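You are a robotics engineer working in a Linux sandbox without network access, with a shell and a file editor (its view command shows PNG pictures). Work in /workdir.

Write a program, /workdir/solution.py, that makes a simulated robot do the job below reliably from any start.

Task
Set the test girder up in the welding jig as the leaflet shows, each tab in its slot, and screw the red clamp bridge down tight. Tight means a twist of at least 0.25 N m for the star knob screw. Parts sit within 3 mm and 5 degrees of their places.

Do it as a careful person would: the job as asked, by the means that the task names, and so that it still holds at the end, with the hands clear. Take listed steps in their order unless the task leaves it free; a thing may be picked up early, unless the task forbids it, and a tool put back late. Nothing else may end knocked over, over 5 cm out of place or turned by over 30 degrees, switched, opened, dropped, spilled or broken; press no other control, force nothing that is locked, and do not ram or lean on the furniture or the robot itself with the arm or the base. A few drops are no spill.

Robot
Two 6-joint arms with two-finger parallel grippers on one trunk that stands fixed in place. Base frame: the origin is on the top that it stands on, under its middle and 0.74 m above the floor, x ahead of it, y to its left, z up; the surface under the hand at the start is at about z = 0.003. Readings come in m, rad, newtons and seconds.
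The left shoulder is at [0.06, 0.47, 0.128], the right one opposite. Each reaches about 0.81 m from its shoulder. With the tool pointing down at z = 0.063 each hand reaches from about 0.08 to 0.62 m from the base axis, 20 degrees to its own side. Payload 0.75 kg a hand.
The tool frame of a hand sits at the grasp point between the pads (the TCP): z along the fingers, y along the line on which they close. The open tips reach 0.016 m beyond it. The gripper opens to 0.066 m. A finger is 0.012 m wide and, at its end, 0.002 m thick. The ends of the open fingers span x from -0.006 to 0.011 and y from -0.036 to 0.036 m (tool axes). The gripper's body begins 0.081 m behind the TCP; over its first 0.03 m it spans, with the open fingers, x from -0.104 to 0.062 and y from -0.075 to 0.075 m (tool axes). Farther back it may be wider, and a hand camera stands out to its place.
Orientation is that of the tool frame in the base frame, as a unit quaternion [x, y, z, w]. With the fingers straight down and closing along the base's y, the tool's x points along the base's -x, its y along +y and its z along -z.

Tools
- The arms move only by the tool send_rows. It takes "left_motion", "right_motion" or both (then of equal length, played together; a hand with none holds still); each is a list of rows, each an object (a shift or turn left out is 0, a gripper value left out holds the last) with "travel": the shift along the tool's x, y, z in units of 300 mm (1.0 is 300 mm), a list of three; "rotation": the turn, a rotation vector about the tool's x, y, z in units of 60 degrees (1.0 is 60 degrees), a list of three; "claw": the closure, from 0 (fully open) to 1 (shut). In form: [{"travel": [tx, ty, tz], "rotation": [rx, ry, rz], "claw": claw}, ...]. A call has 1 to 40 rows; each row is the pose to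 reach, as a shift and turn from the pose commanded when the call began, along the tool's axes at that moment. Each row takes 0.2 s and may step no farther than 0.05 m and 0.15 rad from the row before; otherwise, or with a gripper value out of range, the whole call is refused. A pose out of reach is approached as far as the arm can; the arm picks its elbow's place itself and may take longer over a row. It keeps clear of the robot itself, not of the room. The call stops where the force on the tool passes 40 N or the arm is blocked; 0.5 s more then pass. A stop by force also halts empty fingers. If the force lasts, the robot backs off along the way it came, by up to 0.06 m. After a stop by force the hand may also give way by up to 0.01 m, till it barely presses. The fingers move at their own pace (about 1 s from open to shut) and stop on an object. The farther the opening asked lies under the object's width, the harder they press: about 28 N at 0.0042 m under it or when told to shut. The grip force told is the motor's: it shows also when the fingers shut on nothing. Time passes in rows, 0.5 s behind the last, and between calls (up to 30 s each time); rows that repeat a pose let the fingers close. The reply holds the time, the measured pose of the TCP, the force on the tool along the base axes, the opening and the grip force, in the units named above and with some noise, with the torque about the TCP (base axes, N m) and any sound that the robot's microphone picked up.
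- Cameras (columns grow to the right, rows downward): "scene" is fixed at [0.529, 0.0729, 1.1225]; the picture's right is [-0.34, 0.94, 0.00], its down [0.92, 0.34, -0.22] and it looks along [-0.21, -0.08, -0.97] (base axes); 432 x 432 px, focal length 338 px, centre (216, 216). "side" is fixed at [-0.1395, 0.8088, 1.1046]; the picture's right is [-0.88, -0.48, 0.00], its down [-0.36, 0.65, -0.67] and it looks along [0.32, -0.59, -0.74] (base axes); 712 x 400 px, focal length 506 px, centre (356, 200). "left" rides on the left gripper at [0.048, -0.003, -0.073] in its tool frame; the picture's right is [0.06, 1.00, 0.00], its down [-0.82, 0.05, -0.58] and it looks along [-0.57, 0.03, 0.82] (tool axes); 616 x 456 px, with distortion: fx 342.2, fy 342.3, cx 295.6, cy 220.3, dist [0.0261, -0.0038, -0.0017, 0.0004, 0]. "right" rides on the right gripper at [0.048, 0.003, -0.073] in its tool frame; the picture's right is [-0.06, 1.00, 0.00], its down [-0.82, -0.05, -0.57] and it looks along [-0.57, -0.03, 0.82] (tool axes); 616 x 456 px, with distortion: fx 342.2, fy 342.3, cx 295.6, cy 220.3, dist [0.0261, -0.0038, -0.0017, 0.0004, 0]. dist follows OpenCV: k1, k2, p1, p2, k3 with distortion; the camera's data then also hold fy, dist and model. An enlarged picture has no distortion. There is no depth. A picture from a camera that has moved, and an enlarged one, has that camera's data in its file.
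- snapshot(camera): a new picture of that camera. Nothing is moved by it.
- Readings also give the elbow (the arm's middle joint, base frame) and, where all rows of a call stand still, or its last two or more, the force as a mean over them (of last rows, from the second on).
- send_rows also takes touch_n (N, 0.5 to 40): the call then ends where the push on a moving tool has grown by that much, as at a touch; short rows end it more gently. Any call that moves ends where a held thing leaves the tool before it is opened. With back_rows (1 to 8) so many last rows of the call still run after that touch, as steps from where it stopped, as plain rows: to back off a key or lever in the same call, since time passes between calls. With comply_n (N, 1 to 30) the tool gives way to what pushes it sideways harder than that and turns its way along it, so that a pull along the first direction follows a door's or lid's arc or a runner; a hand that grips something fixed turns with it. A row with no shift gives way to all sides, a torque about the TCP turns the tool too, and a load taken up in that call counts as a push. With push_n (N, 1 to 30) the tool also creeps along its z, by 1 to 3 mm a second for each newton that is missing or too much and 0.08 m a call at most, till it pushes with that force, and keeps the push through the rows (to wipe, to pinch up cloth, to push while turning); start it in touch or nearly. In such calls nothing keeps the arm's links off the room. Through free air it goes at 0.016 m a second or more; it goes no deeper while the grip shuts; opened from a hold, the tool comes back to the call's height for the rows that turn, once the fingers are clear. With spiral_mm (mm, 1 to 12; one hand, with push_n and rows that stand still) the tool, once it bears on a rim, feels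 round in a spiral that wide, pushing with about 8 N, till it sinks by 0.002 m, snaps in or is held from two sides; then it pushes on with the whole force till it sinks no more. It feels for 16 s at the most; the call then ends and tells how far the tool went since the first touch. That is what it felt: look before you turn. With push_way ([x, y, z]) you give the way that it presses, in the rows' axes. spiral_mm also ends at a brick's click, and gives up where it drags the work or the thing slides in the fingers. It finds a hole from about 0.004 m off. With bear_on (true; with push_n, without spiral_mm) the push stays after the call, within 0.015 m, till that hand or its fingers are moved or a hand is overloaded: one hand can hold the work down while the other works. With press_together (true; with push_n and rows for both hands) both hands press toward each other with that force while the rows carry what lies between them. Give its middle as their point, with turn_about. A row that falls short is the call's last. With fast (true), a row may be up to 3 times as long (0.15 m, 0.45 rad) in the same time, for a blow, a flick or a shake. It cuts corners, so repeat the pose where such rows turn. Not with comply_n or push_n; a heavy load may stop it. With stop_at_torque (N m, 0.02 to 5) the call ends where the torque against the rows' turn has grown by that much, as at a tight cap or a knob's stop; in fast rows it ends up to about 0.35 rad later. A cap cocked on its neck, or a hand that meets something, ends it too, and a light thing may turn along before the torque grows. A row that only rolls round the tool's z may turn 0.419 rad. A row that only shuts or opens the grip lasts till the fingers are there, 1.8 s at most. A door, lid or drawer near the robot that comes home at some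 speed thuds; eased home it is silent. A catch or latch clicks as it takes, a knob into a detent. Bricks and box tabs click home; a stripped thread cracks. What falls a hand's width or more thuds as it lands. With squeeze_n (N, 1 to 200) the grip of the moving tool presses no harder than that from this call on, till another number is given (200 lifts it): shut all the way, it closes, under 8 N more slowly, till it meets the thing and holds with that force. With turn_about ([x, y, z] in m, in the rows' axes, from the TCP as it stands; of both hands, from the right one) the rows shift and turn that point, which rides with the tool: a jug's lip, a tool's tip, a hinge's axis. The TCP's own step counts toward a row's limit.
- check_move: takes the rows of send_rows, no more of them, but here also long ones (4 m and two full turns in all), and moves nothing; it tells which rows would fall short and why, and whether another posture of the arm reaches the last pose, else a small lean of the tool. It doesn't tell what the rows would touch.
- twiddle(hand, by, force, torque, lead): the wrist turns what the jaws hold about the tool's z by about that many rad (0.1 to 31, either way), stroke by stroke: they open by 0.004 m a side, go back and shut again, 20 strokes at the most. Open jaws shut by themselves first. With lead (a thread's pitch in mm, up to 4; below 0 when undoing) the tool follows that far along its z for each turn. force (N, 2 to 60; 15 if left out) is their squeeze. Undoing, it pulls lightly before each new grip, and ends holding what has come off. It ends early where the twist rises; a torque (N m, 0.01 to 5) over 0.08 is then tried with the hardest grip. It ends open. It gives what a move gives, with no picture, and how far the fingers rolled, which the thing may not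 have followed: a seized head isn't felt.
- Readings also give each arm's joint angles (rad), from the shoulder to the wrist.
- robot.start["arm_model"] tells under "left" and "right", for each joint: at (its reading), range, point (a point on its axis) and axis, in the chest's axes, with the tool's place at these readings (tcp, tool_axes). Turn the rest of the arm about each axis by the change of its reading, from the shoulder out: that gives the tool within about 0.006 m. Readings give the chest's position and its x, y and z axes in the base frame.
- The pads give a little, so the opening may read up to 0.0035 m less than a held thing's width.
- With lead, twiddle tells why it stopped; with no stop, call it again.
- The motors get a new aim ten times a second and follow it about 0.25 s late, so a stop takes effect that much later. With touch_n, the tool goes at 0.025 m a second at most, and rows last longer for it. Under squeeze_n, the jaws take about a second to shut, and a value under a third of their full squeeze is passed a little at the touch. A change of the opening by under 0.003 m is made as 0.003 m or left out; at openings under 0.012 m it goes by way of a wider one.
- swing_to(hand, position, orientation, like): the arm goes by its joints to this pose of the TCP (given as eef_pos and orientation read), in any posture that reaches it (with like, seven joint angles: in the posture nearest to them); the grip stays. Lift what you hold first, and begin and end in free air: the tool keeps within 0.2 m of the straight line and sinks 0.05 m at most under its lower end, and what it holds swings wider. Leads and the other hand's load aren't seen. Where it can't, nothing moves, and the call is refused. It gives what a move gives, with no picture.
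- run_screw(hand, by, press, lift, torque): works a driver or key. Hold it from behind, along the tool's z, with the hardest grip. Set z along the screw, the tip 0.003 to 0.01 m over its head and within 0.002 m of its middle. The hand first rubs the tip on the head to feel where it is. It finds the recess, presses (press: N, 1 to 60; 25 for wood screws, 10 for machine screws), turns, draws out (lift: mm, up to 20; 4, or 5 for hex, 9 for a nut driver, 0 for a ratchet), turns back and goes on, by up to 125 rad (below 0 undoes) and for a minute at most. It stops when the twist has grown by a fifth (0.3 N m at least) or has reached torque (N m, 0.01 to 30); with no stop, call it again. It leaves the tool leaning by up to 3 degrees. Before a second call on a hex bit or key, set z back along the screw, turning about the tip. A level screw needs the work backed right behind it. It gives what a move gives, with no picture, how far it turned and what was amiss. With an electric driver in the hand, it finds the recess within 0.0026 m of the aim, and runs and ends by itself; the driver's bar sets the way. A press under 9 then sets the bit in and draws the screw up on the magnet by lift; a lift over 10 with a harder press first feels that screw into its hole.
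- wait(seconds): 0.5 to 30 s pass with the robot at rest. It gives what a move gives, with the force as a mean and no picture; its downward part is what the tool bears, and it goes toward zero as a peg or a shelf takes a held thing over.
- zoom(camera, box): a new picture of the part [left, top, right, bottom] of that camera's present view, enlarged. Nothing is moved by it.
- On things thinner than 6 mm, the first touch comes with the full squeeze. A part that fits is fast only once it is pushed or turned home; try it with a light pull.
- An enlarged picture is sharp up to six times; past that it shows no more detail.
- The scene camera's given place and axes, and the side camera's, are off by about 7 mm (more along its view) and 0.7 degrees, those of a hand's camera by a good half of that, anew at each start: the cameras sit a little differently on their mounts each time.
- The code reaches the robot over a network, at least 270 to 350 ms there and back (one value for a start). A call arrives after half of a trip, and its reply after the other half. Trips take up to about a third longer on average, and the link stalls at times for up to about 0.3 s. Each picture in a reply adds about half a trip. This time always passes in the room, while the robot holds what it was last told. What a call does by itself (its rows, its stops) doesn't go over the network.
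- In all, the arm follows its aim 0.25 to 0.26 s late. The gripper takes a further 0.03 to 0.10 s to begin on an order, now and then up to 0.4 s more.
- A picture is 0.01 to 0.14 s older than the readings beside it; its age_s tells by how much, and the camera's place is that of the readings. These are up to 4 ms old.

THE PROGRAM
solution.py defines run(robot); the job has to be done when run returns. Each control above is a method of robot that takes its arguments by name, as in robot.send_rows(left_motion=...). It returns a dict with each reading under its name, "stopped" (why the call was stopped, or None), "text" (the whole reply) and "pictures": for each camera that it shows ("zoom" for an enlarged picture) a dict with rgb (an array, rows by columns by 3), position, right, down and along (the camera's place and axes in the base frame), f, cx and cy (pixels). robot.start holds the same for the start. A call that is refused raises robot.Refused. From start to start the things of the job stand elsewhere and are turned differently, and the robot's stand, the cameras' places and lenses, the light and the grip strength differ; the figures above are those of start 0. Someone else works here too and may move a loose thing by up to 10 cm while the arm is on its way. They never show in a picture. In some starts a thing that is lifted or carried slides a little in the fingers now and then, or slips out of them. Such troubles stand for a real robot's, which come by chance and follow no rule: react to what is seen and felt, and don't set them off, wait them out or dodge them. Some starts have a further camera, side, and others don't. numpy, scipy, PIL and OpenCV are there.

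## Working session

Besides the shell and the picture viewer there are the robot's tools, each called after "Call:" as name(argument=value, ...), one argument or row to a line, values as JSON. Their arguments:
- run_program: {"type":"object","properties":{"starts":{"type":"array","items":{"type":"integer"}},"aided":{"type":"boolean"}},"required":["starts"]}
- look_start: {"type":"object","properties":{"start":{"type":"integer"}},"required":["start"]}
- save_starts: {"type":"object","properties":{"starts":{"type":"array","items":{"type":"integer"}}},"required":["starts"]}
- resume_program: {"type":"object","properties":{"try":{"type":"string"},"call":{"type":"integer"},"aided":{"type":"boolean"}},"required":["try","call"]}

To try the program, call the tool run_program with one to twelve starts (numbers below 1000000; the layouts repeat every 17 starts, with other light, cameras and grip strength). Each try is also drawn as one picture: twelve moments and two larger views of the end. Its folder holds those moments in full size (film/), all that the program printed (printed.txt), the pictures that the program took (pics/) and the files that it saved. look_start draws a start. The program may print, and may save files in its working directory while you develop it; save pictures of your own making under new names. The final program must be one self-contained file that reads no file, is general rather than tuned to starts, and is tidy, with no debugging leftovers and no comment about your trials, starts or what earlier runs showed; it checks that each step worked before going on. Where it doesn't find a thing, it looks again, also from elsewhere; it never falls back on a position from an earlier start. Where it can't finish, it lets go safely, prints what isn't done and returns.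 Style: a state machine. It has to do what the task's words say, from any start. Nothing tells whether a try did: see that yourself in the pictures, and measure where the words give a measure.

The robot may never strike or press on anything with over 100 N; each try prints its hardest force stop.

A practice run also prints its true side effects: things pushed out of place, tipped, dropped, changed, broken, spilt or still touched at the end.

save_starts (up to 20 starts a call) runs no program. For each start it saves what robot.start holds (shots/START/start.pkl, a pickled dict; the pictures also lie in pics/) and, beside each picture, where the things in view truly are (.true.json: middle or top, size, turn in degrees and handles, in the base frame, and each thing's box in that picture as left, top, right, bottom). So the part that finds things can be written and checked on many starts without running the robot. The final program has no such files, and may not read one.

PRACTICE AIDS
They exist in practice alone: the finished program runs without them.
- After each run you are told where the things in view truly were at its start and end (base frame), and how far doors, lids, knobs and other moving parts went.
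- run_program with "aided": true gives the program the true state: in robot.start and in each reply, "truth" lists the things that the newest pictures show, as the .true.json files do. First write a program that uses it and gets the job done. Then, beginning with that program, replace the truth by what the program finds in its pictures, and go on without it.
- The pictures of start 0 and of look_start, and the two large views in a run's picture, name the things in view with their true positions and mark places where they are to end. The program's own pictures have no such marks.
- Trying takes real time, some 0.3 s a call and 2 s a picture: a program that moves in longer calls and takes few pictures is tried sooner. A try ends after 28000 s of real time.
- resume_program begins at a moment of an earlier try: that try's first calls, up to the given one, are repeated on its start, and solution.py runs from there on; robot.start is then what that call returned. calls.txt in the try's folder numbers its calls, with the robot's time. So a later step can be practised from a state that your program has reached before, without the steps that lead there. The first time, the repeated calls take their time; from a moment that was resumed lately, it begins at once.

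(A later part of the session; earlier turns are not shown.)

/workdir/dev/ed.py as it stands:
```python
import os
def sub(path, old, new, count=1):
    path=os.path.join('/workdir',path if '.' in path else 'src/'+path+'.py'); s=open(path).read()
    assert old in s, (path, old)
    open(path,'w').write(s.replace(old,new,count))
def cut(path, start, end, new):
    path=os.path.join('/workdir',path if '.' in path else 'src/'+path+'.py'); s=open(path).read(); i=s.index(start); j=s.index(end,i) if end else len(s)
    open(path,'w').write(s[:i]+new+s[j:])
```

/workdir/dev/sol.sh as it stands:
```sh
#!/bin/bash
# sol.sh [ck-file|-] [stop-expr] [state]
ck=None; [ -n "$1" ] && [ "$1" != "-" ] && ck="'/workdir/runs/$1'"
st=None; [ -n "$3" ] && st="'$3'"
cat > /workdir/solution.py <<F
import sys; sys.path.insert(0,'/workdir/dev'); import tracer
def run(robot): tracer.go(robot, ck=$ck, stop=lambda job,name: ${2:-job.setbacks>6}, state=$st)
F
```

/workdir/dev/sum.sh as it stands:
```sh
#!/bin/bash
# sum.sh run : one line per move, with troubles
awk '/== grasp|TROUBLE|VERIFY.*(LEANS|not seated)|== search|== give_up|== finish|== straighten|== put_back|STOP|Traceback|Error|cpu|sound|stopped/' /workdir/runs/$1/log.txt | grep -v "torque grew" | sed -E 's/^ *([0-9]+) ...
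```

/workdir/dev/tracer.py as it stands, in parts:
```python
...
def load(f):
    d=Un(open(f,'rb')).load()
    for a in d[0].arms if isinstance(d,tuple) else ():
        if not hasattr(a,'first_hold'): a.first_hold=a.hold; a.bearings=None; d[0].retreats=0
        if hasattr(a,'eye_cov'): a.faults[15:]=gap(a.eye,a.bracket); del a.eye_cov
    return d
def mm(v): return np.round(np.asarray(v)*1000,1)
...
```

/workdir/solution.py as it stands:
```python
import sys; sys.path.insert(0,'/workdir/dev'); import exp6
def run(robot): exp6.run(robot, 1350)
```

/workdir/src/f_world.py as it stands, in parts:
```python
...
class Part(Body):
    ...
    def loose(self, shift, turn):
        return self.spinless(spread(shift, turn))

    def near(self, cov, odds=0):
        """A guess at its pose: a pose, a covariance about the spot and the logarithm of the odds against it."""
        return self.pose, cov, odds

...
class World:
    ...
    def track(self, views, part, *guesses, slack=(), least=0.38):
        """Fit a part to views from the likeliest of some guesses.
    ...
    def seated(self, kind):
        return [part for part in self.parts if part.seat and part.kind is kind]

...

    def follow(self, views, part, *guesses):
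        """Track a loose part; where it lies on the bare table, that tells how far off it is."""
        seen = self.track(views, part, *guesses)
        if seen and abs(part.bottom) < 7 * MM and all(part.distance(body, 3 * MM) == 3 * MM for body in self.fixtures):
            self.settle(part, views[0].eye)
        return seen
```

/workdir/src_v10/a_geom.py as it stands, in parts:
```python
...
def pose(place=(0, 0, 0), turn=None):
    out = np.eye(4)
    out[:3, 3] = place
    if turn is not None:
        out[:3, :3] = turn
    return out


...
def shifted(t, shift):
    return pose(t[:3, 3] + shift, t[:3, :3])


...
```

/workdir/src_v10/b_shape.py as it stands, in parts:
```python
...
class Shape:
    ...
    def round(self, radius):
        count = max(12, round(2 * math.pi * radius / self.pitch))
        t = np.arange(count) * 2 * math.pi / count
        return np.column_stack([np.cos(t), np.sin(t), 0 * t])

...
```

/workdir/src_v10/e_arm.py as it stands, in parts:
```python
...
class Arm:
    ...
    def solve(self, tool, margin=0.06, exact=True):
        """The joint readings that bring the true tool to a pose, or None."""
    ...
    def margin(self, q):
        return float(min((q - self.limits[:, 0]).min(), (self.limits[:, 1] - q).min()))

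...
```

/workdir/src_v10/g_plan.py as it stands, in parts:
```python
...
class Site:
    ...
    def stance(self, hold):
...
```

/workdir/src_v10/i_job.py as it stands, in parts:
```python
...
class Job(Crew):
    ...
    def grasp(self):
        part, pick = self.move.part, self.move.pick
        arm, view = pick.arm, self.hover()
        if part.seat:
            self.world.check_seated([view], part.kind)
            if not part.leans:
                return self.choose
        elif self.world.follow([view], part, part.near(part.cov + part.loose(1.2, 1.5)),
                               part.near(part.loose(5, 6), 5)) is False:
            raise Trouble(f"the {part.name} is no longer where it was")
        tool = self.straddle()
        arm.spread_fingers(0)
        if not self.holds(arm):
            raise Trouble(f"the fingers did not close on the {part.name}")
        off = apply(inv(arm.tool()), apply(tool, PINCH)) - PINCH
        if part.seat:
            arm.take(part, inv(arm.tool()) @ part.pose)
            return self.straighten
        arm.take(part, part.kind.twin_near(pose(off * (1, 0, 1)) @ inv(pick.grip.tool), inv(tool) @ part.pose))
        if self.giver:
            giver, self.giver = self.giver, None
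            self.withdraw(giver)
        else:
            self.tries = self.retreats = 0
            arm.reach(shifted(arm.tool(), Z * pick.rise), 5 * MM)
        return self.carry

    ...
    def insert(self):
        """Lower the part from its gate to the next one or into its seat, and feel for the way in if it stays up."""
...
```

```bash
cd /workdir; cat src/e_arm.py
```

```text
from d_vision import *  # dev

# ---------------------------------------------------------------- one arm

OPEN = 66 * MM
STAGE = 6.5 * MM
PINCH = np.array([4, 0, 12]) * MM
WAIST_INWARD, WAIST_OUTWARD = 1.345, 1.13
# Standard deviations of what is unknown: joint offsets, sag, the base's shift and tilt, the camera's mount.
FAULTS = np.r_[np.array([3, 3, 3, 3, 3, 6, 0.2, 0.2, 0.4, 0.4]) * DEG, np.array([20, 20, 4]) * MM, 0.6 * DEG,
               0.6 * DEG, np.full(3, 1 * MM), np.full(3, 0.3 * DEG)]
# How far the command leads a joint that comes to rest going down, and going up; what each N m on the shoulder adds.
FRICTION = np.array([(-2.3, -12, -12, -2, -5.5, -2), (2.5, 10, 2, 3, 2, 2.3)]) * 1e-3
DROOP = np.array([(0, -4.6, 0, 0, 0, 0), (0, -2.3, 0, 0, 0, 0)]) * 1e-3


def fit_fingers(looks, eye, size):
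    """The mean support for the fingers in some views, and the camera's pose in the tool's frame from a guess at it."""
    cov, supports = spread((3, 3, 7), 0.3, eye[:3, :3]) * size ** 2, []
    for view, fingers in looks:
        view.pose, view.blind = eye, []
        fit = align([view], fingers, [], view.eye, cov)
        eye, cov = fit.unmoved(eye), fit.cov + spread(0.2, 0.03)
        supports.append(fit.support)
    return np.mean(supports), eye


class Arm:
    """Moves one arm, and learns where its camera and fingers truly are for given joint readings."""

    def __init__(self, robot, hand):
        self.robot, self.hand = robot, hand
        self.chain = Chain(robot.start["arm_model"][hand], np.array(robot.start["chest position"]))
        self.side = np.sign(self.chain.shoulder[1])
        self.footing = self.chain.shoulder * (1, 1, 0)
        self.foot = Body(ARM_BASE, pose(self.footing))
        self.limits = self.chain.range.copy()
        self.limits[0] = sorted((-self.side * WAIST_INWARD, self.side * WAIST_OUTWARD))
        self.limits[4, 0] = 0.12
        self.limits[2, 0] = self.chain.crook + 0.15
        self.sightings = []
        self.load = self.hold = self.first_hold = self.bearings = None
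        self.read(robot.start)
        self.command, self.friction, self.heading, self.unsure = self.q, FRICTION.copy(), np.ones(6, int), 0.0
        self.lens = View(robot.start["pictures"][hand])
        self.mount = inv(read_pose(robot.start, hand)) @ self.lens.given
        self.eye = self.mount
        self.believe(np.zeros(len(FAULTS)), np.diag(FAULTS ** 2))
        outward = rot(Z * self.side * 62 * DEG)
        self.rest = self.chain.inverse(pose(self.foot.place + outward @ (0.3, 0, 0.25), outward @ rot(Y * math.pi)))

    def read(self, reply):
        self.reading = list(reply[self.hand + "_joint angles"])
        q = self.chain.inverse(read_pose(reply, self.hand), self.chain.joints(self.reading))
        self.q = self.chain.joints(self.reading) if q is None else q
        self.width = reply[self.hand + "_gripper_width"]
        self.twist = -read_pose(reply, self.hand)[:3, 2] @ reply[self.hand + "_torque"]
        if self.load:
            self.load.pose = self.tool() @ self.hold

    # -- the learnt model

    def believe(self, faults, cov):
        self.faults, self.cov, self.bearings = faults, cov, None
        self.base = nudged(np.eye(4), np.r_[faults[10:15], 0], self.chain.shoulder)
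        self.bracket = nudged(self.eye, faults[15:])
        self.foot.pose = pose(self.footing + faults[10:13] * (1, 1, 0))

    def weights(self, q):
        """The rough torque of gravity on the four middle joints."""
        upper, fore = self.chain.upper * math.sin(q[1] + self.chain.crook), self.chain.fore * math.sin(q[1] + q[2])
        c, s, roll, pitch = math.cos(q[1] + q[2]), math.sin(q[1] + q[2]), q[3], q[4]
        hand = 0.81 * (c * math.cos(roll) * math.sin(pitch) + s * math.cos(pitch))
        return np.array([20 * upper + 12.5 * fore + hand, 12.5 * fore + hand,
                         -0.81 * s * math.sin(roll) * math.sin(pitch),
                         0.81 * (c * math.sin(pitch) + s * math.cos(roll) * math.cos(pitch))])

    def offsets(self, q):
        return self.faults[:6] + np.r_[0, self.faults[6:10] * self.weights(q), 0]

    def camera(self, q):
        return self.base @ self.chain.forward(q + self.offsets(q)) @ self.bracket

    def tool(self, q=None):
        return self.camera(self.q if q is None else q) @ inv(self.eye)

    def slopes(self, q):
        """How the camera's pose changes with each of the faults."""
        flange, points, axes = self.chain.frames(q + self.offsets(q))
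        flange, points, axes = self.base @ flange, apply(self.base, points), axes @ self.base[:3, :3].T
        eye = apply(flange, self.bracket[:3, 3])
        joints = np.vstack([np.cross(axes, eye - points).T, axes.T])
        tilts = np.vstack([np.cross([X, Y], eye - self.chain.shoulder).T, np.eye(3)[:, :2]])
        return np.hstack([joints, joints[:, 1:5] * self.weights(q), np.eye(6)[:, :3], tilts,
                          np.kron(np.eye(2), flange[:3, :3])])

    def doubt(self, q):
        """The covariance of the camera's pose."""
        slopes = self.slopes(q)
        return slopes @ self.cov @ slopes.T + (spread(1.5, 0.4) if self.load else spread(0.6, 0.15))

    def trim(self, view):
        """Make the model agree, hereabouts, with a view whose pose has been found from a fixture."""
        self.base = view.pose @ inv(self.camera(view.q)) @ self.base
        view.blind[:2] = self.fingers(self.tool(view.q), self.width)
        if self.load:
            self.load.pose = self.tool(view.q) @ self.hold

    def untrim(self):
        self.believe(self.faults, self.cov)

    def learn(self, view, cov):
        """Take in a view whose pose has been found from a fixture."""
        self.untrim()
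        self.sightings.append((view.q, view.pose, np.linalg.inv(cov + spread(0.25, 0.06))))
        for _ in range(3 if len(self.sightings) < 6 else 1):
            firmness, pull = np.diag(FAULTS ** -2), -self.faults / FAULTS ** 2
            for q, seen, weight in self.sightings:
                slopes, miss = self.slopes(q), gap(self.camera(q), seen)
                weight = weight / max(1.0, miss @ weight @ miss / 40) if len(self.sightings) > 5 else weight
                firmness = firmness + slopes.T @ weight @ slopes
                pull = pull + slopes.T @ weight @ miss
            cov = np.linalg.inv(firmness)
            self.believe(self.faults + cov @ pull, cov)

    def learn_fingers(self):
        """Find from their outline where the fingers lie before the camera; returns whether that worked."""
        looks = []
        for width in (12 * MM, 36 * MM, OPEN):
            self.spread_fingers(width)
            looks.append((self.look(), self.fingers(np.eye(4), self.width)))
        support, eye = max((fit_fingers(looks[first:] + looks[:first], self.mount, size)
                            for first in range(3) for size in (1, 2)), key=lambda entry: entry[0])
        if support > 0.72:
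            self.eye = eye
            self.untrim()
        return support > 0.72

    def solve(self, tool, margin=0.06, exact=True):
        """The joint readings that bring the true tool to a pose, or None."""
        q = self.chain.inverse(inv(self.base) @ tool @ self.eye @ inv(self.bracket))
        if q is None:
            return None
        q = q - (self.offsets(q - self.faults[:6]) if exact else self.faults[:6])
        q[5] = wrap(q[5])
        return q if self.margin(q) >= margin else None

    def margin(self, q):
        return float(min((q - self.limits[:, 0]).min(), (self.limits[:, 1] - q).min()))

    def joints_for(self, tool):
        q = self.solve(tool, 0.0)
        if q is None:
            raise Trouble(f"a pose is out of the {self.hand} arm's reach")
        return q

    # -- its bodies

    @staticmethod
    def fingers(tool, width):
        return [Body(shape, tool @ pose(Y * side * width / 2)) for side, shape in FINGERS.items()]

    def links(self, q):
        """The tool's pose, and the palm, the forearm and the upper arm."""
        flange, points, axes = self.chain.frames(q + self.offsets(q))
        tool = self.base @ flange @ self.bracket @ inv(self.eye)
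        limbs = [Body(shape, self.base @ pose(points[i], axes_from(axes[1], points[i + 1] - points[i])))
                 for shape, i in ((FOREARM, 2), (UPPER_ARM, 1))]
        return tool, [Body(PALM, tool)] + limbs

    def bodies(self, q=None, width=None):
        tool, links = self.links(self.q if q is None else q)
        return self.fingers(tool, self.width if width is None else width) + links

    def guarded(self, q, width):
        """Whether the robot, going by its readings, would find the hand too near to the arm's foot."""
        tool = self.chain.forward(q)
        if norm(tool[:3, 3] - self.footing) > 0.3:
            return False
        points = np.vstack([apply(body.pose, body.shape.cloud) for body in self.fingers(tool, width) + [Body(PALM, tool)]])
        return (np.linalg.norm((points - self.footing)[points[:, 2] < GUARD_HEIGHT, :2], axis=1) < GUARD_RADIUS).any()

    # -- its camera

    def look(self, target=None, size=0.1):
        """A view of the hand's camera; with a target, enlarged to about that size round it."""
        self.lens.pose = self.camera(self.q)
        frame = np.array([self.lens.width, self.lens.height])
        share = 1 if target is None else max(0.2, size * self.lens.focal[1] / norm(target - self.lens.eye) / frame[1])
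        if share > 0.85:
            picture = self.robot.snapshot(camera=self.hand)["pictures"][self.hand]
        else:
            corner = np.clip(self.lens.project(target) - frame * share / 2, 0, frame * (1 - share))
            box = [int(v) for v in np.r_[corner, corner + frame * share]]
            picture = self.robot.zoom(camera=self.hand, box=box)["pictures"]["zoom"]
        view = View(picture)
        q = self.chain.inverse(view.given @ inv(self.mount), self.q)
        view.q = self.q if q is None else q
        view.pose, view.cov = self.camera(view.q), self.doubt(view.q)
        view.blind = self.fingers(view.pose @ inv(self.eye), self.width)
        return view

    # -- its moves

    def send(self, commands, claw=None, **options):
        """Play rows that lead through commanded joint angles; returns why they were cut short, if they were."""
        reply = None
        for first in range(0, len(commands), 40):
            back = inv(self.chain.forward(self.command))
            steps = [back @ self.chain.forward(q) for q in commands[first:first + 40]]
            rows = [{"travel": (step[:3, 3] / 0.3).tolist(), "rotation": (rotvec(step[:3, :3]) / (60 * DEG)).tolist(),
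                     **({} if claw is None else {"claw": claw})} for step in steps]
            reply = self.robot.send_rows(**{self.hand + "_motion": rows}, **options)
            self.command = commands[first + len(rows) - 1]
            self.read(reply)
            cut = reply["stopped"] or ("out of reach" in reply["text"] and "out of reach")
            if cut or "push_n" in options:
                self.sync()
                return cut or None
        return None

    def leads(self, q):
        """How far the command has to lead each joint, going down and going up."""
        return self.friction + DROOP * self.weights(q)[0]

    def aim(self, q):
        return q + self.leads(q)[self.heading, range(6)]

    def sync(self):
        """Give the robot a whole command for where the arm is; rows only tell it changes."""
        self.command = self.q + self.leads(self.q).mean(0)
        at = self.chain.forward(self.command)
        with contextlib.suppress(self.robot.Refused):
            self.read(self.robot.swing_to(hand=self.hand, position=at[:3, 3].tolist(), like=self.reading,
                                          orientation=Rotation.from_matrix(at[:3, :3]).as_quat().tolist()))

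    def relax(self):
        """Stop pressing on whatever the tool touches."""
        self.send([self.q + self.leads(self.q).mean(0)] * 2)

    def play(self, commands):
        cut = self.send(commands + commands[-1:])
        if cut:
            raise Trouble(f"the {self.hand} arm stopped: {cut}")

    def follow(self, waypoints, stride=0.04, last_stride=None):
        """Go through joint waypoints, with each command ahead of its joint by that joint's friction."""
        before, commands = self.heading.copy(), [self.command]
        here, turned, last = self.q, self.q, np.zeros(6)
        for q in waypoints:
            heading = np.where(np.abs(q - here) > 7e-4, q > here, self.heading).astype(int)
            turned = np.where(heading != self.heading, here, turned)
            self.heading = heading
            if last.any() and unit(last) @ unit(q - here) < 0.8:
                commands.append(commands[-1])
            for share in (0.15, 1):
                commands += self.between(commands[-1], self.aim(here + (q - here) * share),
                                         last_stride if last_stride and q is waypoints[-1] else stride)
            self.unsure += 1.5 * norm(q - here)
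            here, last = q, q - here
        self.play(commands[1:])
        self.learn_friction(before, (self.q - turned) * (2 * self.heading - 1) > 1e-3)

    def learn_friction(self, before, moved):
        ahead, behind = (self.heading, range(6)), (1 - self.heading, range(6))
        self.unsure /= self.unsure + 1
        surprise = self.command - self.aim(self.q)
        surprise *= np.maximum(self.unsure, 1 - 5e-3 / np.maximum(np.abs(surprise), 1e-6)) * np.where(moved, 1, 0.7)
        self.friction[ahead] += surprise
        self.friction[behind] += surprise * np.where(self.heading == before, 0.7, 0.3)
        self.friction += (FRICTION - self.friction) * 0.08
        band = np.maximum(self.friction[1] - self.friction[0], 0.5 * np.ptp(FRICTION, axis=0))
        self.friction[behind] = self.friction[ahead] + band * (1 - 2 * self.heading)

    def between(self, a, b, stride):
        count = 1
        while True:
            steps = [a + (b - a) * k / count for k in range(count + 1)]
            poses = [self.chain.forward(q) for q in steps]
            worst = max(max(norm(g[:3]) / stride, norm(g[3:]) / 0.13) for g in map(gap, poses, poses[1:]))
            if worst <= 1:
                return steps[1:]
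            count = max(count + 1, int(count * worst))

    def line(self, *tools):
        """Joint waypoints along straight lines from where the tool is through the given poses."""
        out, here = [], self.tool()
        for tool in tools:
            step = gap(here, tool)
            count = int(max(norm(step[:3]) / 0.03, norm(step[3:]) / 0.15)) + 1
            out += [self.joints_for(blend(here, tool, k / count)) for k in range(1, count + 1)]
            here = tool
        if np.abs(np.diff([self.q] + out, axis=0)).max() > 1.2:
            raise Trouble(f"the {self.hand} wrist would have to turn over")
        return out

    def miss(self, tool, way, points):
        """How far points that ride with the tool are from where that pose would have them: across a way, and along."""
        miss = apply(self.tool(), points) - apply(tool, points)
        return np.linalg.norm(np.cross(miss, way), axis=1).max(), float((miss @ way).mean())

    def reach(self, tool, within, stride=0.012):
        """Go straight to a pose, and on toward it while the tool stays short."""
        for _ in range(3):
            self.follow(self.line(tool), stride)
            if norm(self.tool()[:3, 3] - tool[:3, 3]) < within:
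                break

    def poise(self, tool, way, points, within, back=10 * MM):
        """Come to a pose exactly: slowly, and with every joint last moving as it will on the way ahead."""
        q = self.joints_for(tool)
        behind = shifted(tool, -way * back)
        lean = self.joints_for(behind) - q
        lean = np.sign(lean + 1e-4) * np.maximum(np.abs(lean), np.array([3, 7, 5, 3, 4, 3]) * 1e-3)
        for _ in range(3):
            self.follow(self.line(behind)[:-1] + [q + lean, q + 0.75 * lean, q], 0.008, max(1.1 * MM, within))
            across, along = self.miss(tool, way, points)
            if across < within and abs(along) < 2.5 * MM:
                break

    def advance(self, tool, way, beyond, firmness=1.0):
        """Go on to a pose and a little beyond, in stages so short that a blocked tool presses only lightly.

        Returns how far the tool stays short of the pose.
        """
        short = (tool[:3, 3] - self.tool()[:3, 3]) @ way
        while True:
            q = self.joints_for(shifted(tool, -way * max(short - firmness * STAGE, -beyond)))
            self.play(self.between(self.command, self.aim(q), 1.6 * MM))
            before, short = short, (tool[:3, 3] - self.tool()[:3, 3]) @ way
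            if before - firmness * STAGE <= -beyond or before - short < 0.25 * STAGE or short < 0.5 * MM - beyond:
                return short

    def spread_fingers(self, width):
        self.send([self.command], claw=float(np.clip(1 - width / OPEN, 0, 1)))

    def take(self, part, hold):
        """Note that the fingers hold a part, whose pose in the tool's frame is `hold`; or none."""
        self.load, self.hold, self.first_hold, self.bearings = part, hold, hold, None
        self.unsure += 3

    def press(self, force, **options):
        """Push what is held straight down."""
        return self.send([self.command] * 3, push_n=force, push_way=(-self.tool()[2, :3]).tolist(), **options)

    def roll(self, to, pace=0.4, **options):
        """Turn the last joint alone to an angle; returns why that was cut short, if it was."""
        start = self.command
        count = int(abs(to - start[5]) / pace) + 1
        commands = [np.r_[start[:5], angle] for angle in np.linspace(start[5], to, count + 1)[1:]] + [np.r_[start[:5], to]]
        batch = min(40, int(3 / pace))
        for first in range(0, count + 1, batch):
            cut = self.send(commands[first:first + batch], **options)
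            if cut:
                return cut
        return None

    def slides(self, odds):
        """Guesses at the held part's pose: as it was, slid and turned between the pads, pushed up there, or as first taken.

        The pads keep it square to them, so what it seems to be askew is halved each time.
        """
        tool, part = self.tool(), self.load
        pinch, first = apply(tool, PINCH), part.kind.twin_near(part.pose @ inv(self.hold) @ self.first_hold, part.pose)
        slid = gap(pose(pinch), part.pose @ inv(first) @ pose(pinch)).reshape(2, 3) @ tool[:3, :3]
        at = nudged(first, (slid * [(1, 0.5, 1), (0.5, 1, 0.5)] @ tool[:3, :3].T).ravel(), pinch)

        def play(scale):
            slide = spread((3 * scale, 0.3, 3 * scale), np.array([0.3, 5, 0.3]) * scale + (0.6, 0, 0.6), tool[:3, :3])
            return part.spinless(repivot(slide, pinch, part.spot)) + part.loose(0.3, 0.3)

        guesses = [(at, play(0.25), 0), (at, play(1.2), odds), (shifted(at, Z * 7 * MM), play(1.2), odds + 2),
                   (at, play(3), odds + 5)]
        return guesses + [(first, play(0.4), 2)] * (norm(gap(first, at) * (1, 1, 1, 0.04, 0.04, 0.04)) > 2.5 * MM)

    def swings(self):
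        """Guesses at the held part's pose if it has swung far round between the pads."""
        tool, (at, cov, _) = self.tool(), self.slides(0)[3]
        return [(nudged(at, np.r_[0, 0, 0, tool[:3, 1] * turn * DEG], apply(tool, PINCH)), cov, 0)
                for turn in (-30, 30, -60, 60, -90, 90)]
```

```bash
cd /workdir; python - <<'E'
import sys; sys.path.insert(0,'dev')
from ed import *
sub('f_world','''    def follow(self, views, part, *guesses):
        """Track a loose part; where it lies on the bare table, that tells how far off it is."""
        seen = self.track(views, part, *guesses)''','''    def follow(self, views, part, *guesses, **options):
        """Track a loose part; where it lies on the bare table, that tells how far off it is."""
        seen = self.track(views, part, *guesses, **options)''')
sub('i_job','''part.near(part.loose(5, 6), 5)) is False:''','''part.near(part.loose(5, 6), 5), least=0.27 if pick.grip.width < 8 * MM else 0.38) is False:''')
E
dev/sol.sh - "job.setbacks>8"
```

```text
(no output)
```

Call:
run_program(
  starts=[34,35,38,40],
  aided=true,
)

```text
start 34: the program ran to its end; ended at 1667 s after 805 calls; force stops 0; side effects: none; picture: runs/030_start34/film.png
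truly, at the start (base frame, m): dark bottom flange middle [0.226, 0.335, 0.023], turned -90.0 degrees; bright top flange middle [0.316, 0.335, 0.023], turned -90.0 degrees; long web plate middle [0.385, 0.335, 0.04], turned -90.0 degrees; narrow stiffener middle [0.452, 0.447, 0.037], turned -90.0 degrees; narrow stiffener middle [0.452, 0.402, 0.037], turned -90.0 degrees; narrow stiffener middle [0.452, 0.357, 0.037], turned -90.0 degrees; narrow stiffener middle [0.452, 0.312, 0.037], turned -90.0 degrees; girder end plate middle [0.452, 0.267, 0.037], turned -90.0 degrees; girder end plate middle [0.452, 0.222, 0.037], turned -90.0 degrees; yellow stop disc middle [0.084, -0.136, 0.017], turned 58.0 degrees; yellow stop disc middle [0.586, -0.384, 0.017], turned -176.0 degrees; yellow stop disc middle [0.214, -0.43, 0.017], turned -158.0 degrees; yellow stop disc middle [0.302, -0.494, 0.017], turned 121.0 degrees; yellow stop disc middle [0.456, -0.096, 0.017], turned 162.0 degrees; yellow stop disc middle [0.58, -0.317, 0.017], turned 161.0 degrees; brass earth stud middle [0.452, -0.249, 0.058], turned -90.0 degrees
truly, at the end (base frame, m): dark bottom flange middle [0.278, -0.001, 0.033], turned -90.0 degrees; bright top flange middle [0.277, 0.0, 0.099], turned -90.0 degrees; long web plate middle [0.278, 0.0, 0.066], turned -90.0 degrees; narrow stiffener middle [0.293, 0.027, 0.063], turned -90.0 degrees; narrow stiffener middle [0.262, 0.027, 0.063], turned 90.0 degrees; narrow stiffener middle [0.262, -0.029, 0.063], turned -90.0 degrees; narrow stiffener middle [0.293, -0.029, 0.063], turned -90.0 degrees; girder end plate middle [0.278, 0.096, 0.063], turned -89.0 degrees; girder end plate middle [0.277, -0.097, 0.063], turned -90.0 degrees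; yellow stop disc middle [0.278, 0.125, 0.027], turned -17.0 degrees; yellow stop disc middle [0.278, -0.125, 0.027], turned -116.0 degrees; yellow stop disc middle [0.228, -0.075, 0.027], turned -158.0 degrees; yellow stop disc middle [0.328, -0.075, 0.027], turned -177.0 degrees; yellow stop disc middle [0.328, 0.075, 0.027], turned 136.0 degrees; yellow stop disc middle [0.228, 0.075, 0.027], turned -109.0 degrees; brass earth stud middle [0.328, -0.125, 0.042], turned -75.0 degrees
Trouble: the stop disc is no longer where it was
Trouble: no hand gets over the star knob screw
Trouble: no hand gets over the star knob screw
Trouble: no hand gets over the star knob screw
Trouble: no hand gets over the star knob screw
Trouble: no hand gets over the star knob screw
calls 805 real 1815 s cpu 129 s seated 19

start 35: the program ran to its end; ended at 2476 s after 897 calls; force stops 0; side effects: none; picture: runs/030_start35/film.png
truly, at the start (base frame, m): dark bottom flange middle [0.226, 0.485, 0.023], turned -90.0 degrees; bright top flange middle [0.316, 0.485, 0.023], turned -90.0 degrees; long web plate middle [0.385, 0.485, 0.04], turned -90.0 degrees; narrow stiffener middle [0.452, 0.597, 0.037], turned -90.0 degrees; narrow stiffener middle [0.452, 0.552, 0.037], turned -90.0 degrees; narrow stiffener middle [0.452, 0.507, 0.037], turned -90.0 degrees; narrow stiffener middle [0.452, 0.462, 0.037], turned -90.0 degrees; girder end plate middle [0.452, 0.417, 0.037], turned -90.0 degrees; girder end plate middle [0.452, 0.372, 0.037], turned -90.0 degrees; yellow stop disc middle [0.137, 0.057, 0.017], turned -103.0 degrees; yellow stop disc middle [0.102, -0.268, 0.017], turned 12.0 degrees; yellow stop disc middle [0.202, -0.346, 0.017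], turned 136.0 degrees; yellow stop disc middle [0.408, 0.256, 0.017], turned -24.0 degrees; yellow stop disc middle [0.113, -0.178, 0.017], turned 92.0 degrees; yellow stop disc middle [0.171, -0.272, 0.017], turned 100.0 degrees; brass earth stud middle [0.452, -0.099, 0.058], turned -90.0 degrees
truly, at the end (base frame, m): dark bottom flange middle [0.279, 0.149, 0.033], turned -90.0 degrees; bright top flange middle [0.316, 0.485, 0.023], turned -90.0 degrees; long web plate middle [0.279, 0.149, 0.066], turned 90.0 degrees; narrow stiffener middle [0.264, 0.177, 0.063], turned -90.0 degrees; narrow stiffener middle [0.51, 0.547, 0.018], turned -86.0 degrees; narrow stiffener middle [0.295, 0.121, 0.063], turned -89.0 degrees; narrow stiffener middle [0.294, 0.177, 0.063], turned -89.0 degrees; girder end plate middle [0.452, 0.417, 0.037], turned -90.0 degrees; girder end plate middle [0.452, 0.372, 0.037], turned -90.0 degrees; yellow stop disc middle [0.328, 0.225, 0.027], turned -148.0 degrees; yellow stop disc middle [0.278, 0.025, 0.027], turned -19.0 degrees; yellow stop disc middle [0.328, 0.075, 0.027], turned 14.0 degrees; yellow stop disc middle [0.278, 0.275, 0.027], turned -34.0 degrees; yellow stop disc middle [0.228, 0.225, 0.027], turned 77.0 degrees; yellow stop disc middle [0.228, 0.075, 0.027], turned -65.0 degrees; brass earth stud middle [0.328, 0.025, 0.042], turned -46.0 degrees
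Trouble: the left arm stopped: stopped in row 8 (left hand): the held thing left the tool; the commanded pose is now the measured one
calls 897 real 2768 s cpu 622 s seated 12

start 38: the program ran to its end; ended at 2426 s after 1106 calls; force stops 0; side effects: none; picture: runs/030_start38/film.png
truly, at the start (base frame, m): dark bottom flange middle [0.176, 0.185, 0.023], turned -90.0 degrees; bright top flange middle [0.266, 0.185, 0.023], turned -90.0 degrees; long web plate middle [0.335, 0.185, 0.04], turned -90.0 degrees; narrow stiffener middle [0.402, 0.297, 0.037], turned -90.0 degrees; narrow stiffener middle [0.402, 0.252, 0.037], turned -90.0 degrees; narrow stiffener middle [0.402, 0.207, 0.037], turned -90.0 degrees; narrow stiffener middle [0.402, 0.162, 0.037], turned -90.0 degrees; girder end plate middle [0.402, 0.117, 0.037], turned -90.0 degrees; girder end plate middle [0.402, 0.072, 0.037], turned -90.0 degrees; yellow stop disc middle [0.357, -0.074, 0.017], turned -39.0 degrees; yellow stop disc middle [0.5, -0.501, 0.017], turned 94.0 degrees; yellow stop disc middle [0.375, -0.333, 0.017], turned -15.0 degrees; yellow stop disc middle [0.276, -0.328, 0.021], turned 1.0 degrees; yellow stop disc middle [0.576, -0.476, 0.017], turned 173.0 degrees; yellow stop disc middle [0.277, -0.678, 0.017], turned 4.0 degrees; brass earth stud middle [0.402, -0.399, 0.058], turned -90.0 degrees
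truly, at the end (base frame, m): dark bottom flange middle [0.229, -0.151, 0.033], turned -90.0 degrees; bright top flange middle [0.229, -0.15, 0.099], turned 90.0 degrees; long web plate middle [0.229, -0.151, 0.066], turned 90.0 degrees; narrow stiffener middle [0.244, -0.179, 0.063], turned 89.0 degrees; narrow stiffener middle [0.213, -0.123, 0.063], turned -90.0 degrees; narrow stiffener middle [0.213, -0.179, 0.063], turned -90.0 degrees; narrow stiffener middle [0.244, -0.123, 0.063], turned -90.0 degrees; girder end plate middle [0.229, -0.247, 0.063], turned -90.0 degrees; girder end plate middle [0.229, -0.055, 0.063], turned -90.0 degrees; yellow stop disc middle [0.178, -0.225, 0.027], turned -39.0 degrees; yellow stop disc middle [0.278, -0.225, 0.027], turned 141.0 degrees; yellow stop disc middle [0.228, -0.275, 0.027], turned -44.0 degrees; yellow stop disc middle [0.178, -0.075, 0.027], turned 49.0 degrees; yellow stop disc middle [0.278, -0.075, 0.027], turned -112.0 degrees; yellow stop disc middle [0.228, -0.025, 0.027], turned 19.0 degrees; brass earth stud middle [0.278, -0.275, 0.042], turned -60.0 degrees
The girder is set up and clamped.
calls 1106 real 2732 s cpu 189 s seated 19

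start 40: the program ran to its end; ended at 2375 s after 1043 calls; force stops 0; side effects: none; picture: runs/030_start40/film.png
truly, at the start (base frame, m): dark bottom flange middle [0.226, 0.385, 0.023], turned -90.0 degrees; bright top flange middle [0.319, 0.385, 0.023], turned -91.0 degrees; long web plate middle [0.385, 0.385, 0.04], turned -90.0 degrees; narrow stiffener middle [0.452, 0.497, 0.037], turned -90.0 degrees; narrow stiffener middle [0.452, 0.452, 0.037], turned -90.0 degrees; narrow stiffener middle [0.452, 0.407, 0.037], turned -90.0 degrees; narrow stiffener middle [0.452, 0.362, 0.037], turned -90.0 degrees; girder end plate middle [0.452, 0.317, 0.037], turned -90.0 degrees; girder end plate middle [0.452, 0.272, 0.037], turned -90.0 degrees; yellow stop disc middle [0.363, -0.457, 0.017], turned -158.0 degrees; yellow stop disc middle [0.42, 0.006, 0.017], turned 1.0 degrees; yellow stop disc middle [0.083, -0.088, 0.017], turned 37.0 degrees; yellow stop disc middle [0.398, 0.17, 0.017], turned 80.0 degrees; yellow stop disc middle [0.555, -0.218, 0.017], turned -143.0 degrees; yellow stop disc middle [0.473, -0.444, 0.017], turned 130.0 degrees; brass earth stud middle [0.452, -0.199, 0.058], turned -90.0 degrees
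truly, at the end (base frame, m): dark bottom flange middle [0.277, 0.049, 0.033], turned -90.0 degrees; bright top flange middle [0.278, 0.049, 0.099], turned -90.0 degrees; long web plate middle [0.278, 0.049, 0.066], turned -90.0 degrees; narrow stiffener middle [0.293, 0.077, 0.063], turned -90.0 degrees; narrow stiffener middle [0.293, 0.021, 0.063], turned -90.0 degrees; narrow stiffener middle [0.262, 0.077, 0.063], turned 90.0 degrees; narrow stiffener middle [0.262, 0.021, 0.063], turned 91.0 degrees; girder end plate middle [0.277, -0.047, 0.063], turned -90.0 degrees; girder end plate middle [0.278, 0.145, 0.063], turned -90.0 degrees; yellow stop disc middle [0.278, -0.075, 0.027], turned -90.0 degrees; yellow stop disc middle [0.278, 0.175, 0.027], turned -1.0 degrees; yellow stop disc middle [0.228, 0.125, 0.027], turned -21.0 degrees; yellow stop disc middle [0.328, 0.125, 0.027], turned 65.0 degrees; yellow stop disc middle [0.228, -0.025, 0.027], turned -37.0 degrees; yellow stop disc middle [0.328, -0.025, 0.027], turned 154.0 degrees; brass earth stud middle [0.328, -0.075, 0.042], turned -61.0 degrees
Trouble: the stop disc is no longer where it was
Trouble: the star knob screw does not go down
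calls 1043 real 2781 s cpu 298 s seated 18
```

```bash
cd /workdir; for s in 34 35 40; do echo "--- $s"; dev/sum.sh 030_start$s | tail -n 22; done
```

```text
--- 34
215 R disc [484 -132 7] -> jig [50 75 0] lean 29/-1 c8.7
228 L disc [400 -2 204] -> jig [50 75 0] lean 94/0 c8.7
264 R disc [89 -114 27] -> jig [0 125 0] lean 30/29 c1.3
302 R brass stud [456 -228 79] -> jig [50 -125 0] lean 0/0 c0.2
335 L bottom flange [233 357 22] -> jig [0 0 0] lean 0/0 c0.4
374 L web [392 356 40] -> jig [0 0 6] lean 9/10 c0.4
409 L stiffener [459 469 39] -> jig [16 28 6] lean 0/0 c0.3
456 L stiffener [459 423 39] -> jig [-16 28 6] lean 0/0 c0.4
493 L stiffener [459 378 39] -> jig [-16 -28 6] lean 9/10 c1.0
530 L stiffener [459 333 39] -> jig [16 -28 6] lean 9/10 c1.4
569 L end plate [458 288 39] -> jig [0 96 6] lean 0/0 c0.3
602 L end plate [458 243 39] -> jig [0 -96 6] lean 30/29 c1.0
637 L top flange [323 357 23] -> jig [0 0 66] lean 10/10 c0.4
672 R clamp bridge [248 -247 79] -> jig [0 0 0] lean 10/10 c0.6
708 R screw [336 -222 42] -> jig [50 0 94] lean 41/29 c1.7
760 R screw [340 -465 24] -> jig [-50 0 94] lean 20/59 c2.2
805 !! TROUBLE no hand gets over the screw
805 !! TROUBLE no hand gets over the screw
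805 !! TROUBLE no hand gets over the screw
805 !! TROUBLE no hand gets over the screw
805 !! TROUBLE no hand gets over the screw
805 STOP
--- 35
519 !! TROUBLE the L arm stopped: stopped in row 8 (left hand): the held thing left the tool; the commanded pose is now the measur
540 cpu 32 s
542 L stiffener [466 601 39] -> jig [-16 28 6] lean 9/10 c0.3
583 cpu 9 s
583 == search 
617 cpu 55 s
617 == search 
657 cpu 64 s
657 == search 
697 cpu 61 s
697 == search 
737 cpu 60 s
737 == search 
777 cpu 60 s
777 == search 
817 cpu 64 s
817 == search 
857 cpu 66 s
857 == search 
897 cpu 60 s
897 == search 
897 STOP
--- 40
425 L stiffener [446 449 39] -> jig [16 -28 6] lean 0/0 c0.3
464 L stiffener [446 404 39] -> jig [-16 28 6] lean 0/0 c0.4
505 L stiffener [447 360 39] -> jig [-16 -28 6] lean 0/0 c0.4
548 L end plate [447 268 39] -> jig [0 96 6] lean 0/0 c0.2
584 L end plate [447 313 39] -> jig [0 -96 6] lean 21/20 c0.5
618 L top flange [313 382 23] -> jig [0 0 66] lean 0/0 c0.3
653 R clamp bridge [156 -292 79] -> jig [0 0 0] lean 9/10 c3.0
687 R screw [452 -353 117] -> jig [-50 0 94] lean 20/20 c0.6
744 R screw [513 -274 22] -> jig [50 0 94] lean 19/82 c5.2
848 !! TROUBLE the screw does not go down
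860 cpu 15 s
860 L screw [224 44 145] -> jig [-50 0 94] lean 11/9 c0.5
988 VERIFY screw not seated [0.5 -0 1.6] [-0.4 0.8 -0 ]°
988 cpu 81 s
988 == search 
1007 cpu 15 s
1007 == search 
1025 cpu 15 s
1025 == search 
1043 cpu 16 s
1043 == search 
1043 STOP
```

View /workdir/runs/030_start34/film.png

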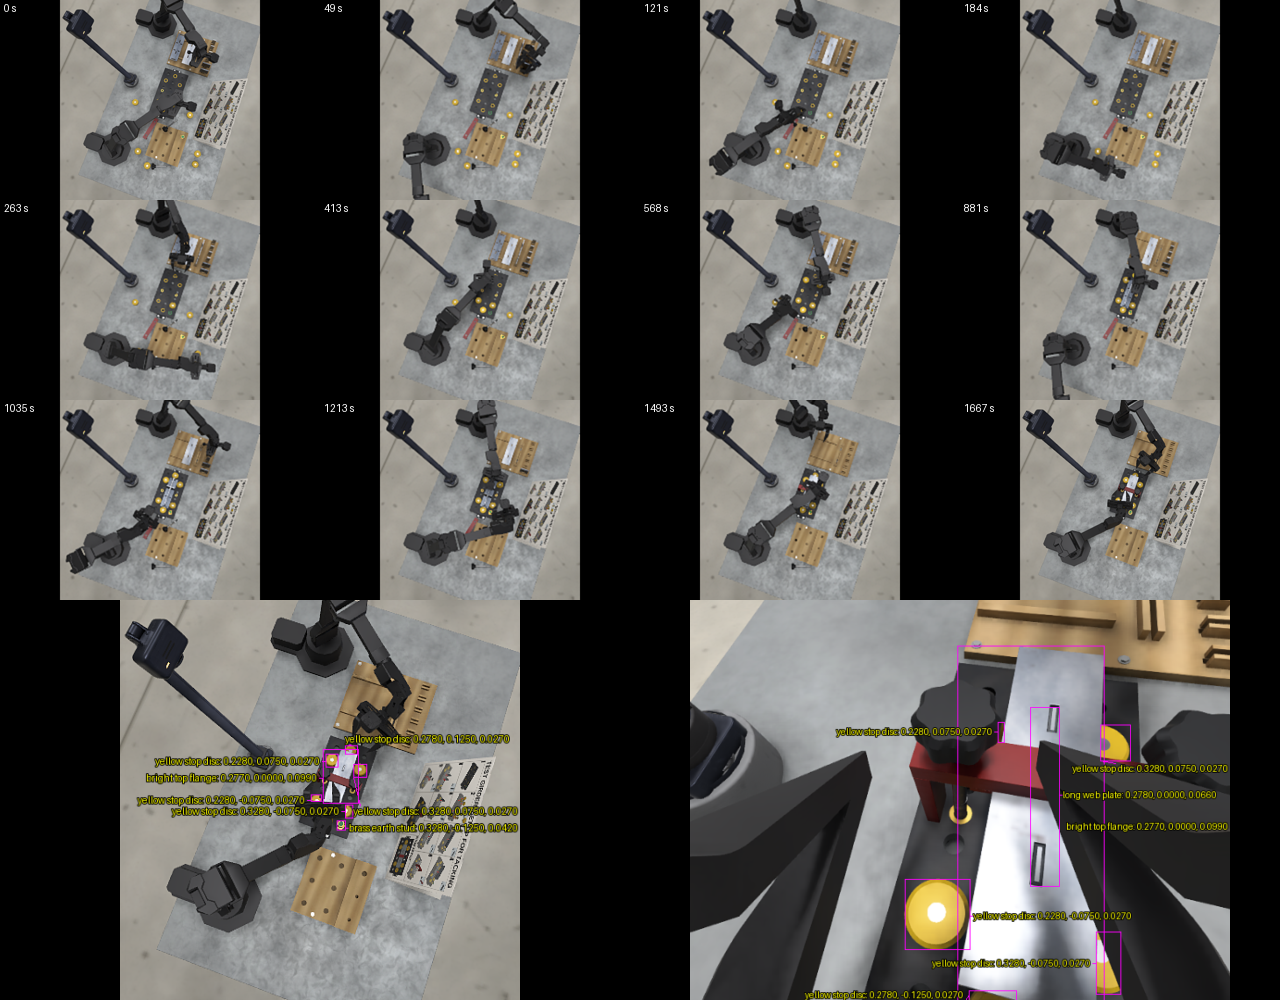

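```bash
cd /workdir; cat > dev/t50.py <<'E'
from show import *
job,name,n=load(sorted(glob.glob('/workdir/runs/030_start34/ck/*tighten*'))[0])
w=job.world
for part in w.seated(SCREW):
    print(mm(part.pose[:3,3]), mm(w.jig.place))
    for arm in job.arms:
        tool=part.pose@KNOB.tool
        print(arm.hand, mm(arm.chain.shoulder), 'faults',np.round(np.degrees(arm.faults[:6]),1), mm(arm.faults[10:13]))
        for up in (0,0.02,0.045,0.06,0.08):
            qs=[arm.solve(shifted(part.pose@t@KNOB.tool,Z*up),-1,False) for t in SCREW.twins[::6]]
            print('  ',up,[None if q is None else np.round(q,2) for q in qs][:1],[None if q is None else round(arm.margin(q),2) for q in qs])
        print(arm.limits.T)
    site=job.planner.site(part,holds=[(arm,KNOB) for arm in job.arms]); print(site.options.keys(), [site.stance(h) for h in site.options])
E
cd dev; python t50.py; cat ../src/a_geom.py | sed -n 95,172p
```

```text
[333.4  21.1 124. ] [283.1  21.6  30. ]
left [ 59.9 470.  128. ] faults [-0.3  0.2 -0.   0.4  0.9  0.9] [ 9.9 21.7 -0.9]
   0 [array([-1.05,  0.72,  0.73, -0.01,  1.68, -1.07])] [0.29, 0.29, 0.29, 0.29]
   0.02 [array([-1.05,  0.74,  0.62, -0.01,  1.77, -1.07])] [0.27, 0.27, 0.29, 0.29]
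   0.045 [array([-1.05,  0.82,  0.39, -0.01,  1.92, -1.07])] [0.04, 0.04, 0.07, 0.08]
   0.06 [None] [None, None, None, None]
   0.08 [None] [None, None, None, None]
[[-1.34 -1.82  0.35 -3.05  0.12 -3.05]
 [ 1.13  1.22  3.11  3.05  2.2   3.05]]
right [  59.9 -470.   128. ] faults [ 0.2 -0.1 -0.4 -1.6  0.6 -2.7] [ 4.4 24.2 -1.3]
   0 [array([1.04, 0.72, 0.72, 0.03, 1.7 , 1.1 ])] [0.3, 0.3, 0.3, 0.3]
   0.02 [array([1.04, 0.75, 0.61, 0.03, 1.79, 1.1 ])] [0.26, 0.26, 0.28, 0.28]
   0.045 [array([1.04, 0.84, 0.35, 0.03, 1.96, 1.1 ])] [-0.0, 0.0, 0.05, 0.05]
   0.06 [None] [None, None, None, None]
   0.08 [None] [None, None, None, None]
[[-1.13 -1.82  0.35 -3.05  0.12 -3.05]
 [ 1.34  1.22  3.11  3.05  2.2   3.05]]
dict_keys([(<e_arm.Arm object at 0x7f3f88604590>, <c_models.Grip object at 0x7f3f885ac4d0>), (<e_arm.Arm object at 0x7f3f8889a710>, <c_models.Grip object at 0x7f3f885ac4d0>)]) [None, None]
[232.9  21.6 124. ] [283.1  21.6  30. ]
left [ 59.9 470.  128. ] faults [-0.3  0.2 -0.   0.4  0.9  0.9] [ 9.9 21.7 -0.9]
   0 [array([-1.23,  0.51,  1.09, -0.01,  1.53, -1.25])] [0.11, 0.12, 0.12, 0.11]
   0.02 [array([-1.23,  0.51,  1.02, -0.01,  1.59, -1.25])] [0.12, 0.12, 0.12, 0.11]
   0.045 [array([-1.23,  0.52,  0.92, -0.01,  1.68, -1.25])] [0.12, 0.12, 0.12, 0.12]
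   0.06 [array([-1.23,  0.53,  0.85, -0.01,  1.74, -1.25])] [0.12, 0.12, 0.12, 0.12]
   0.08 [array([-1.23,  0.56,  0.74, -0.01,  1.83, -1.25])] [0.12, 0.12, 0.12, 0.12]
[[-1.34 -1.82  0.35 -3.05  0.12 -3.05]
 [ 1.13  1.22  3.11  3.05  2.2   3.05]]
right [  59.9 -470.   128. ] faults [ 0.2 -0.1 -0.4 -1.6  0.6 -2.7] [ 4.4 24.2 -1.3]
   0 [array([1.22, 0.51, 1.09, 0.03, 1.54, 1.28])] [0.13, 0.12, 0.12, 0.13]
   0.02 [array([1.22, 0.51, 1.02, 0.03, 1.61, 1.28])] [0.13, 0.12, 0.12, 0.12]
   0.045 [array([1.22, 0.52, 0.92, 0.03, 1.7 , 1.28])] [0.13, 0.12, 0.12, 0.12]
   0.06 [array([1.22, 0.53, 0.85, 0.03, 1.76, 1.28])] [0.13, 0.12, 0.12, 0.12]
   0.08 [array([1.22, 0.56, 0.73, 0.03, 1.85, 1.28])] [0.13, 0.12, 0.12, 0.12]
[[-1.13 -1.82  0.35 -3.05  0.12 -3.05]
 [ 1.34  1.22  3.11  3.05  2.2   3.05]]
dict_keys([(<e_arm.Arm object at 0x7f3f88604590>, <c_models.Grip object at 0x7f3f885ac4d0>), (<e_arm.Arm object at 0x7f3f8889a710>, <c_models.Grip object at 0x7f3f885ac4d0>)]) [<g_plan.Stance object at 0x7f3f88479db0>, <g_plan.Stance object at 0x7f3f8847a530>]
    if norm(axis) < 1e-9 and np.dot(a, b) < 0:
        axis = np.cross(a, X if abs(unit(a)[0]) < 0.9 else Y)
    return rot(unit(axis) * angle(a, b))


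def axes_from(y, z):
    z = unit(z)
    x = unit(np.cross(y, z))
    return np.column_stack([x, np.cross(z, x), z])


def wrap(a):
    return (a + math.pi) % (2 * math.pi) - math.pi


# ---------------------------------------------------------------- arm kinematics

class Chain:
    """The six joints of one arm: waist, shoulder, elbow, forearm roll, wrist pitch, wrist roll."""

    def __init__(self, model, chest):
        live = [i for i, axis in enumerate(model["axis"]) if any(axis)]
        points = np.array(model["point"])[live] + chest
        self.live = live
        self.range = np.array(model["range"])[live]
        self.mirror = np.where([1, 0, 0, 1, 0, 1], np.sign(model["axis"][0][2]), 1.0)
        self.shoulder = points[1]
        upper = points[2] - points[1]
        self.upper = norm(upper)
        self.crook = angle(upper, Z) * np.sign(upper @ np.cross(model["axis"][1], Z)) - model["at"][1]
        self.fore = norm(points[4] - points[2])
        self.hand = norm(np.array(model["tcp"]) + chest - points[4])

    def joints(self, reading):
        return np.array(reading)[self.live] * self.mirror

    def frames(self, q):
        """The tool's pose, and a point and the axis of each joint."""
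        waist = rot(Z * q[0])
        elbow = self.shoulder + waist @ rot(Y * (q[1] + self.crook)) @ Z * self.upper
        fore = waist @ rot(Y * (q[1] + q[2]))
        wrist = elbow + fore[:, 2] * self.fore
        rolled = fore @ rot(Z * q[3])
        tool = rolled @ rot(Y * q[4]) @ rot(Z * q[5])
        points = np.array([self.shoulder, self.shoulder, elbow, wrist, wrist, wrist])
        axes = np.array([Z, waist[:, 1], waist[:, 1], fore[:, 2], rolled[:, 1], tool[:, 2]])
        return pose(wrist + tool[:, 2] * self.hand, tool), points, axes

    def forward(self, q):
        return self.frames(q)[0]

    def jacobian(self, q):
        tool, points, axes = self.frames(q)
        return np.vstack([np.cross(axes, tool[:3, 3] - points).T, axes.T])

    def inverse(self, tool, near=None):
        """The joints for a tool pose, elbow up and wrist as in `near`; None where it is out of reach."""
        arm = tool[:3, 3] - tool[:3, 2] * self.hand - self.shoulder
        out, reach = math.hypot(arm[0], arm[1]), norm(arm)
        bend = (reach ** 2 - self.upper ** 2 - self.fore ** 2) / (2 * self.upper * self.fore)
        if abs(bend) >= 1:
            return None
        bend = math.acos(bend)
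        lean = math.atan2(out, arm[2]) - math.atan2(self.fore * math.sin(bend), self.upper + self.fore * math.cos(bend))
        waist = math.atan2(arm[1], arm[0])
        w = (rot(Z * waist) @ rot(Y * (lean + bend))).T @ tool[:3, :3]
        pitch = math.atan2(math.hypot(w[0, 2], w[1, 2]), w[2, 2])
        roll, spin = math.atan2(w[1, 2], w[0, 2]), math.atan2(w[2, 1], -w[2, 0])
        arm_joints = [waist, lean - self.crook, bend + self.crook]
        plain = np.array(arm_joints + [roll, pitch, spin])
        flipped = np.array(arm_joints + [wrap(roll + math.pi), -pitch, wrap(spin + math.pi)])
        if near is None or norm(plain - near) <= norm(flipped - near):
            return plain
        return flipped


def read_pose(reply, hand):
    return pose(reply[hand + "_eef_pos"], Rotation.from_quat(reply[hand + "_orientation"]).as_matrix())
```

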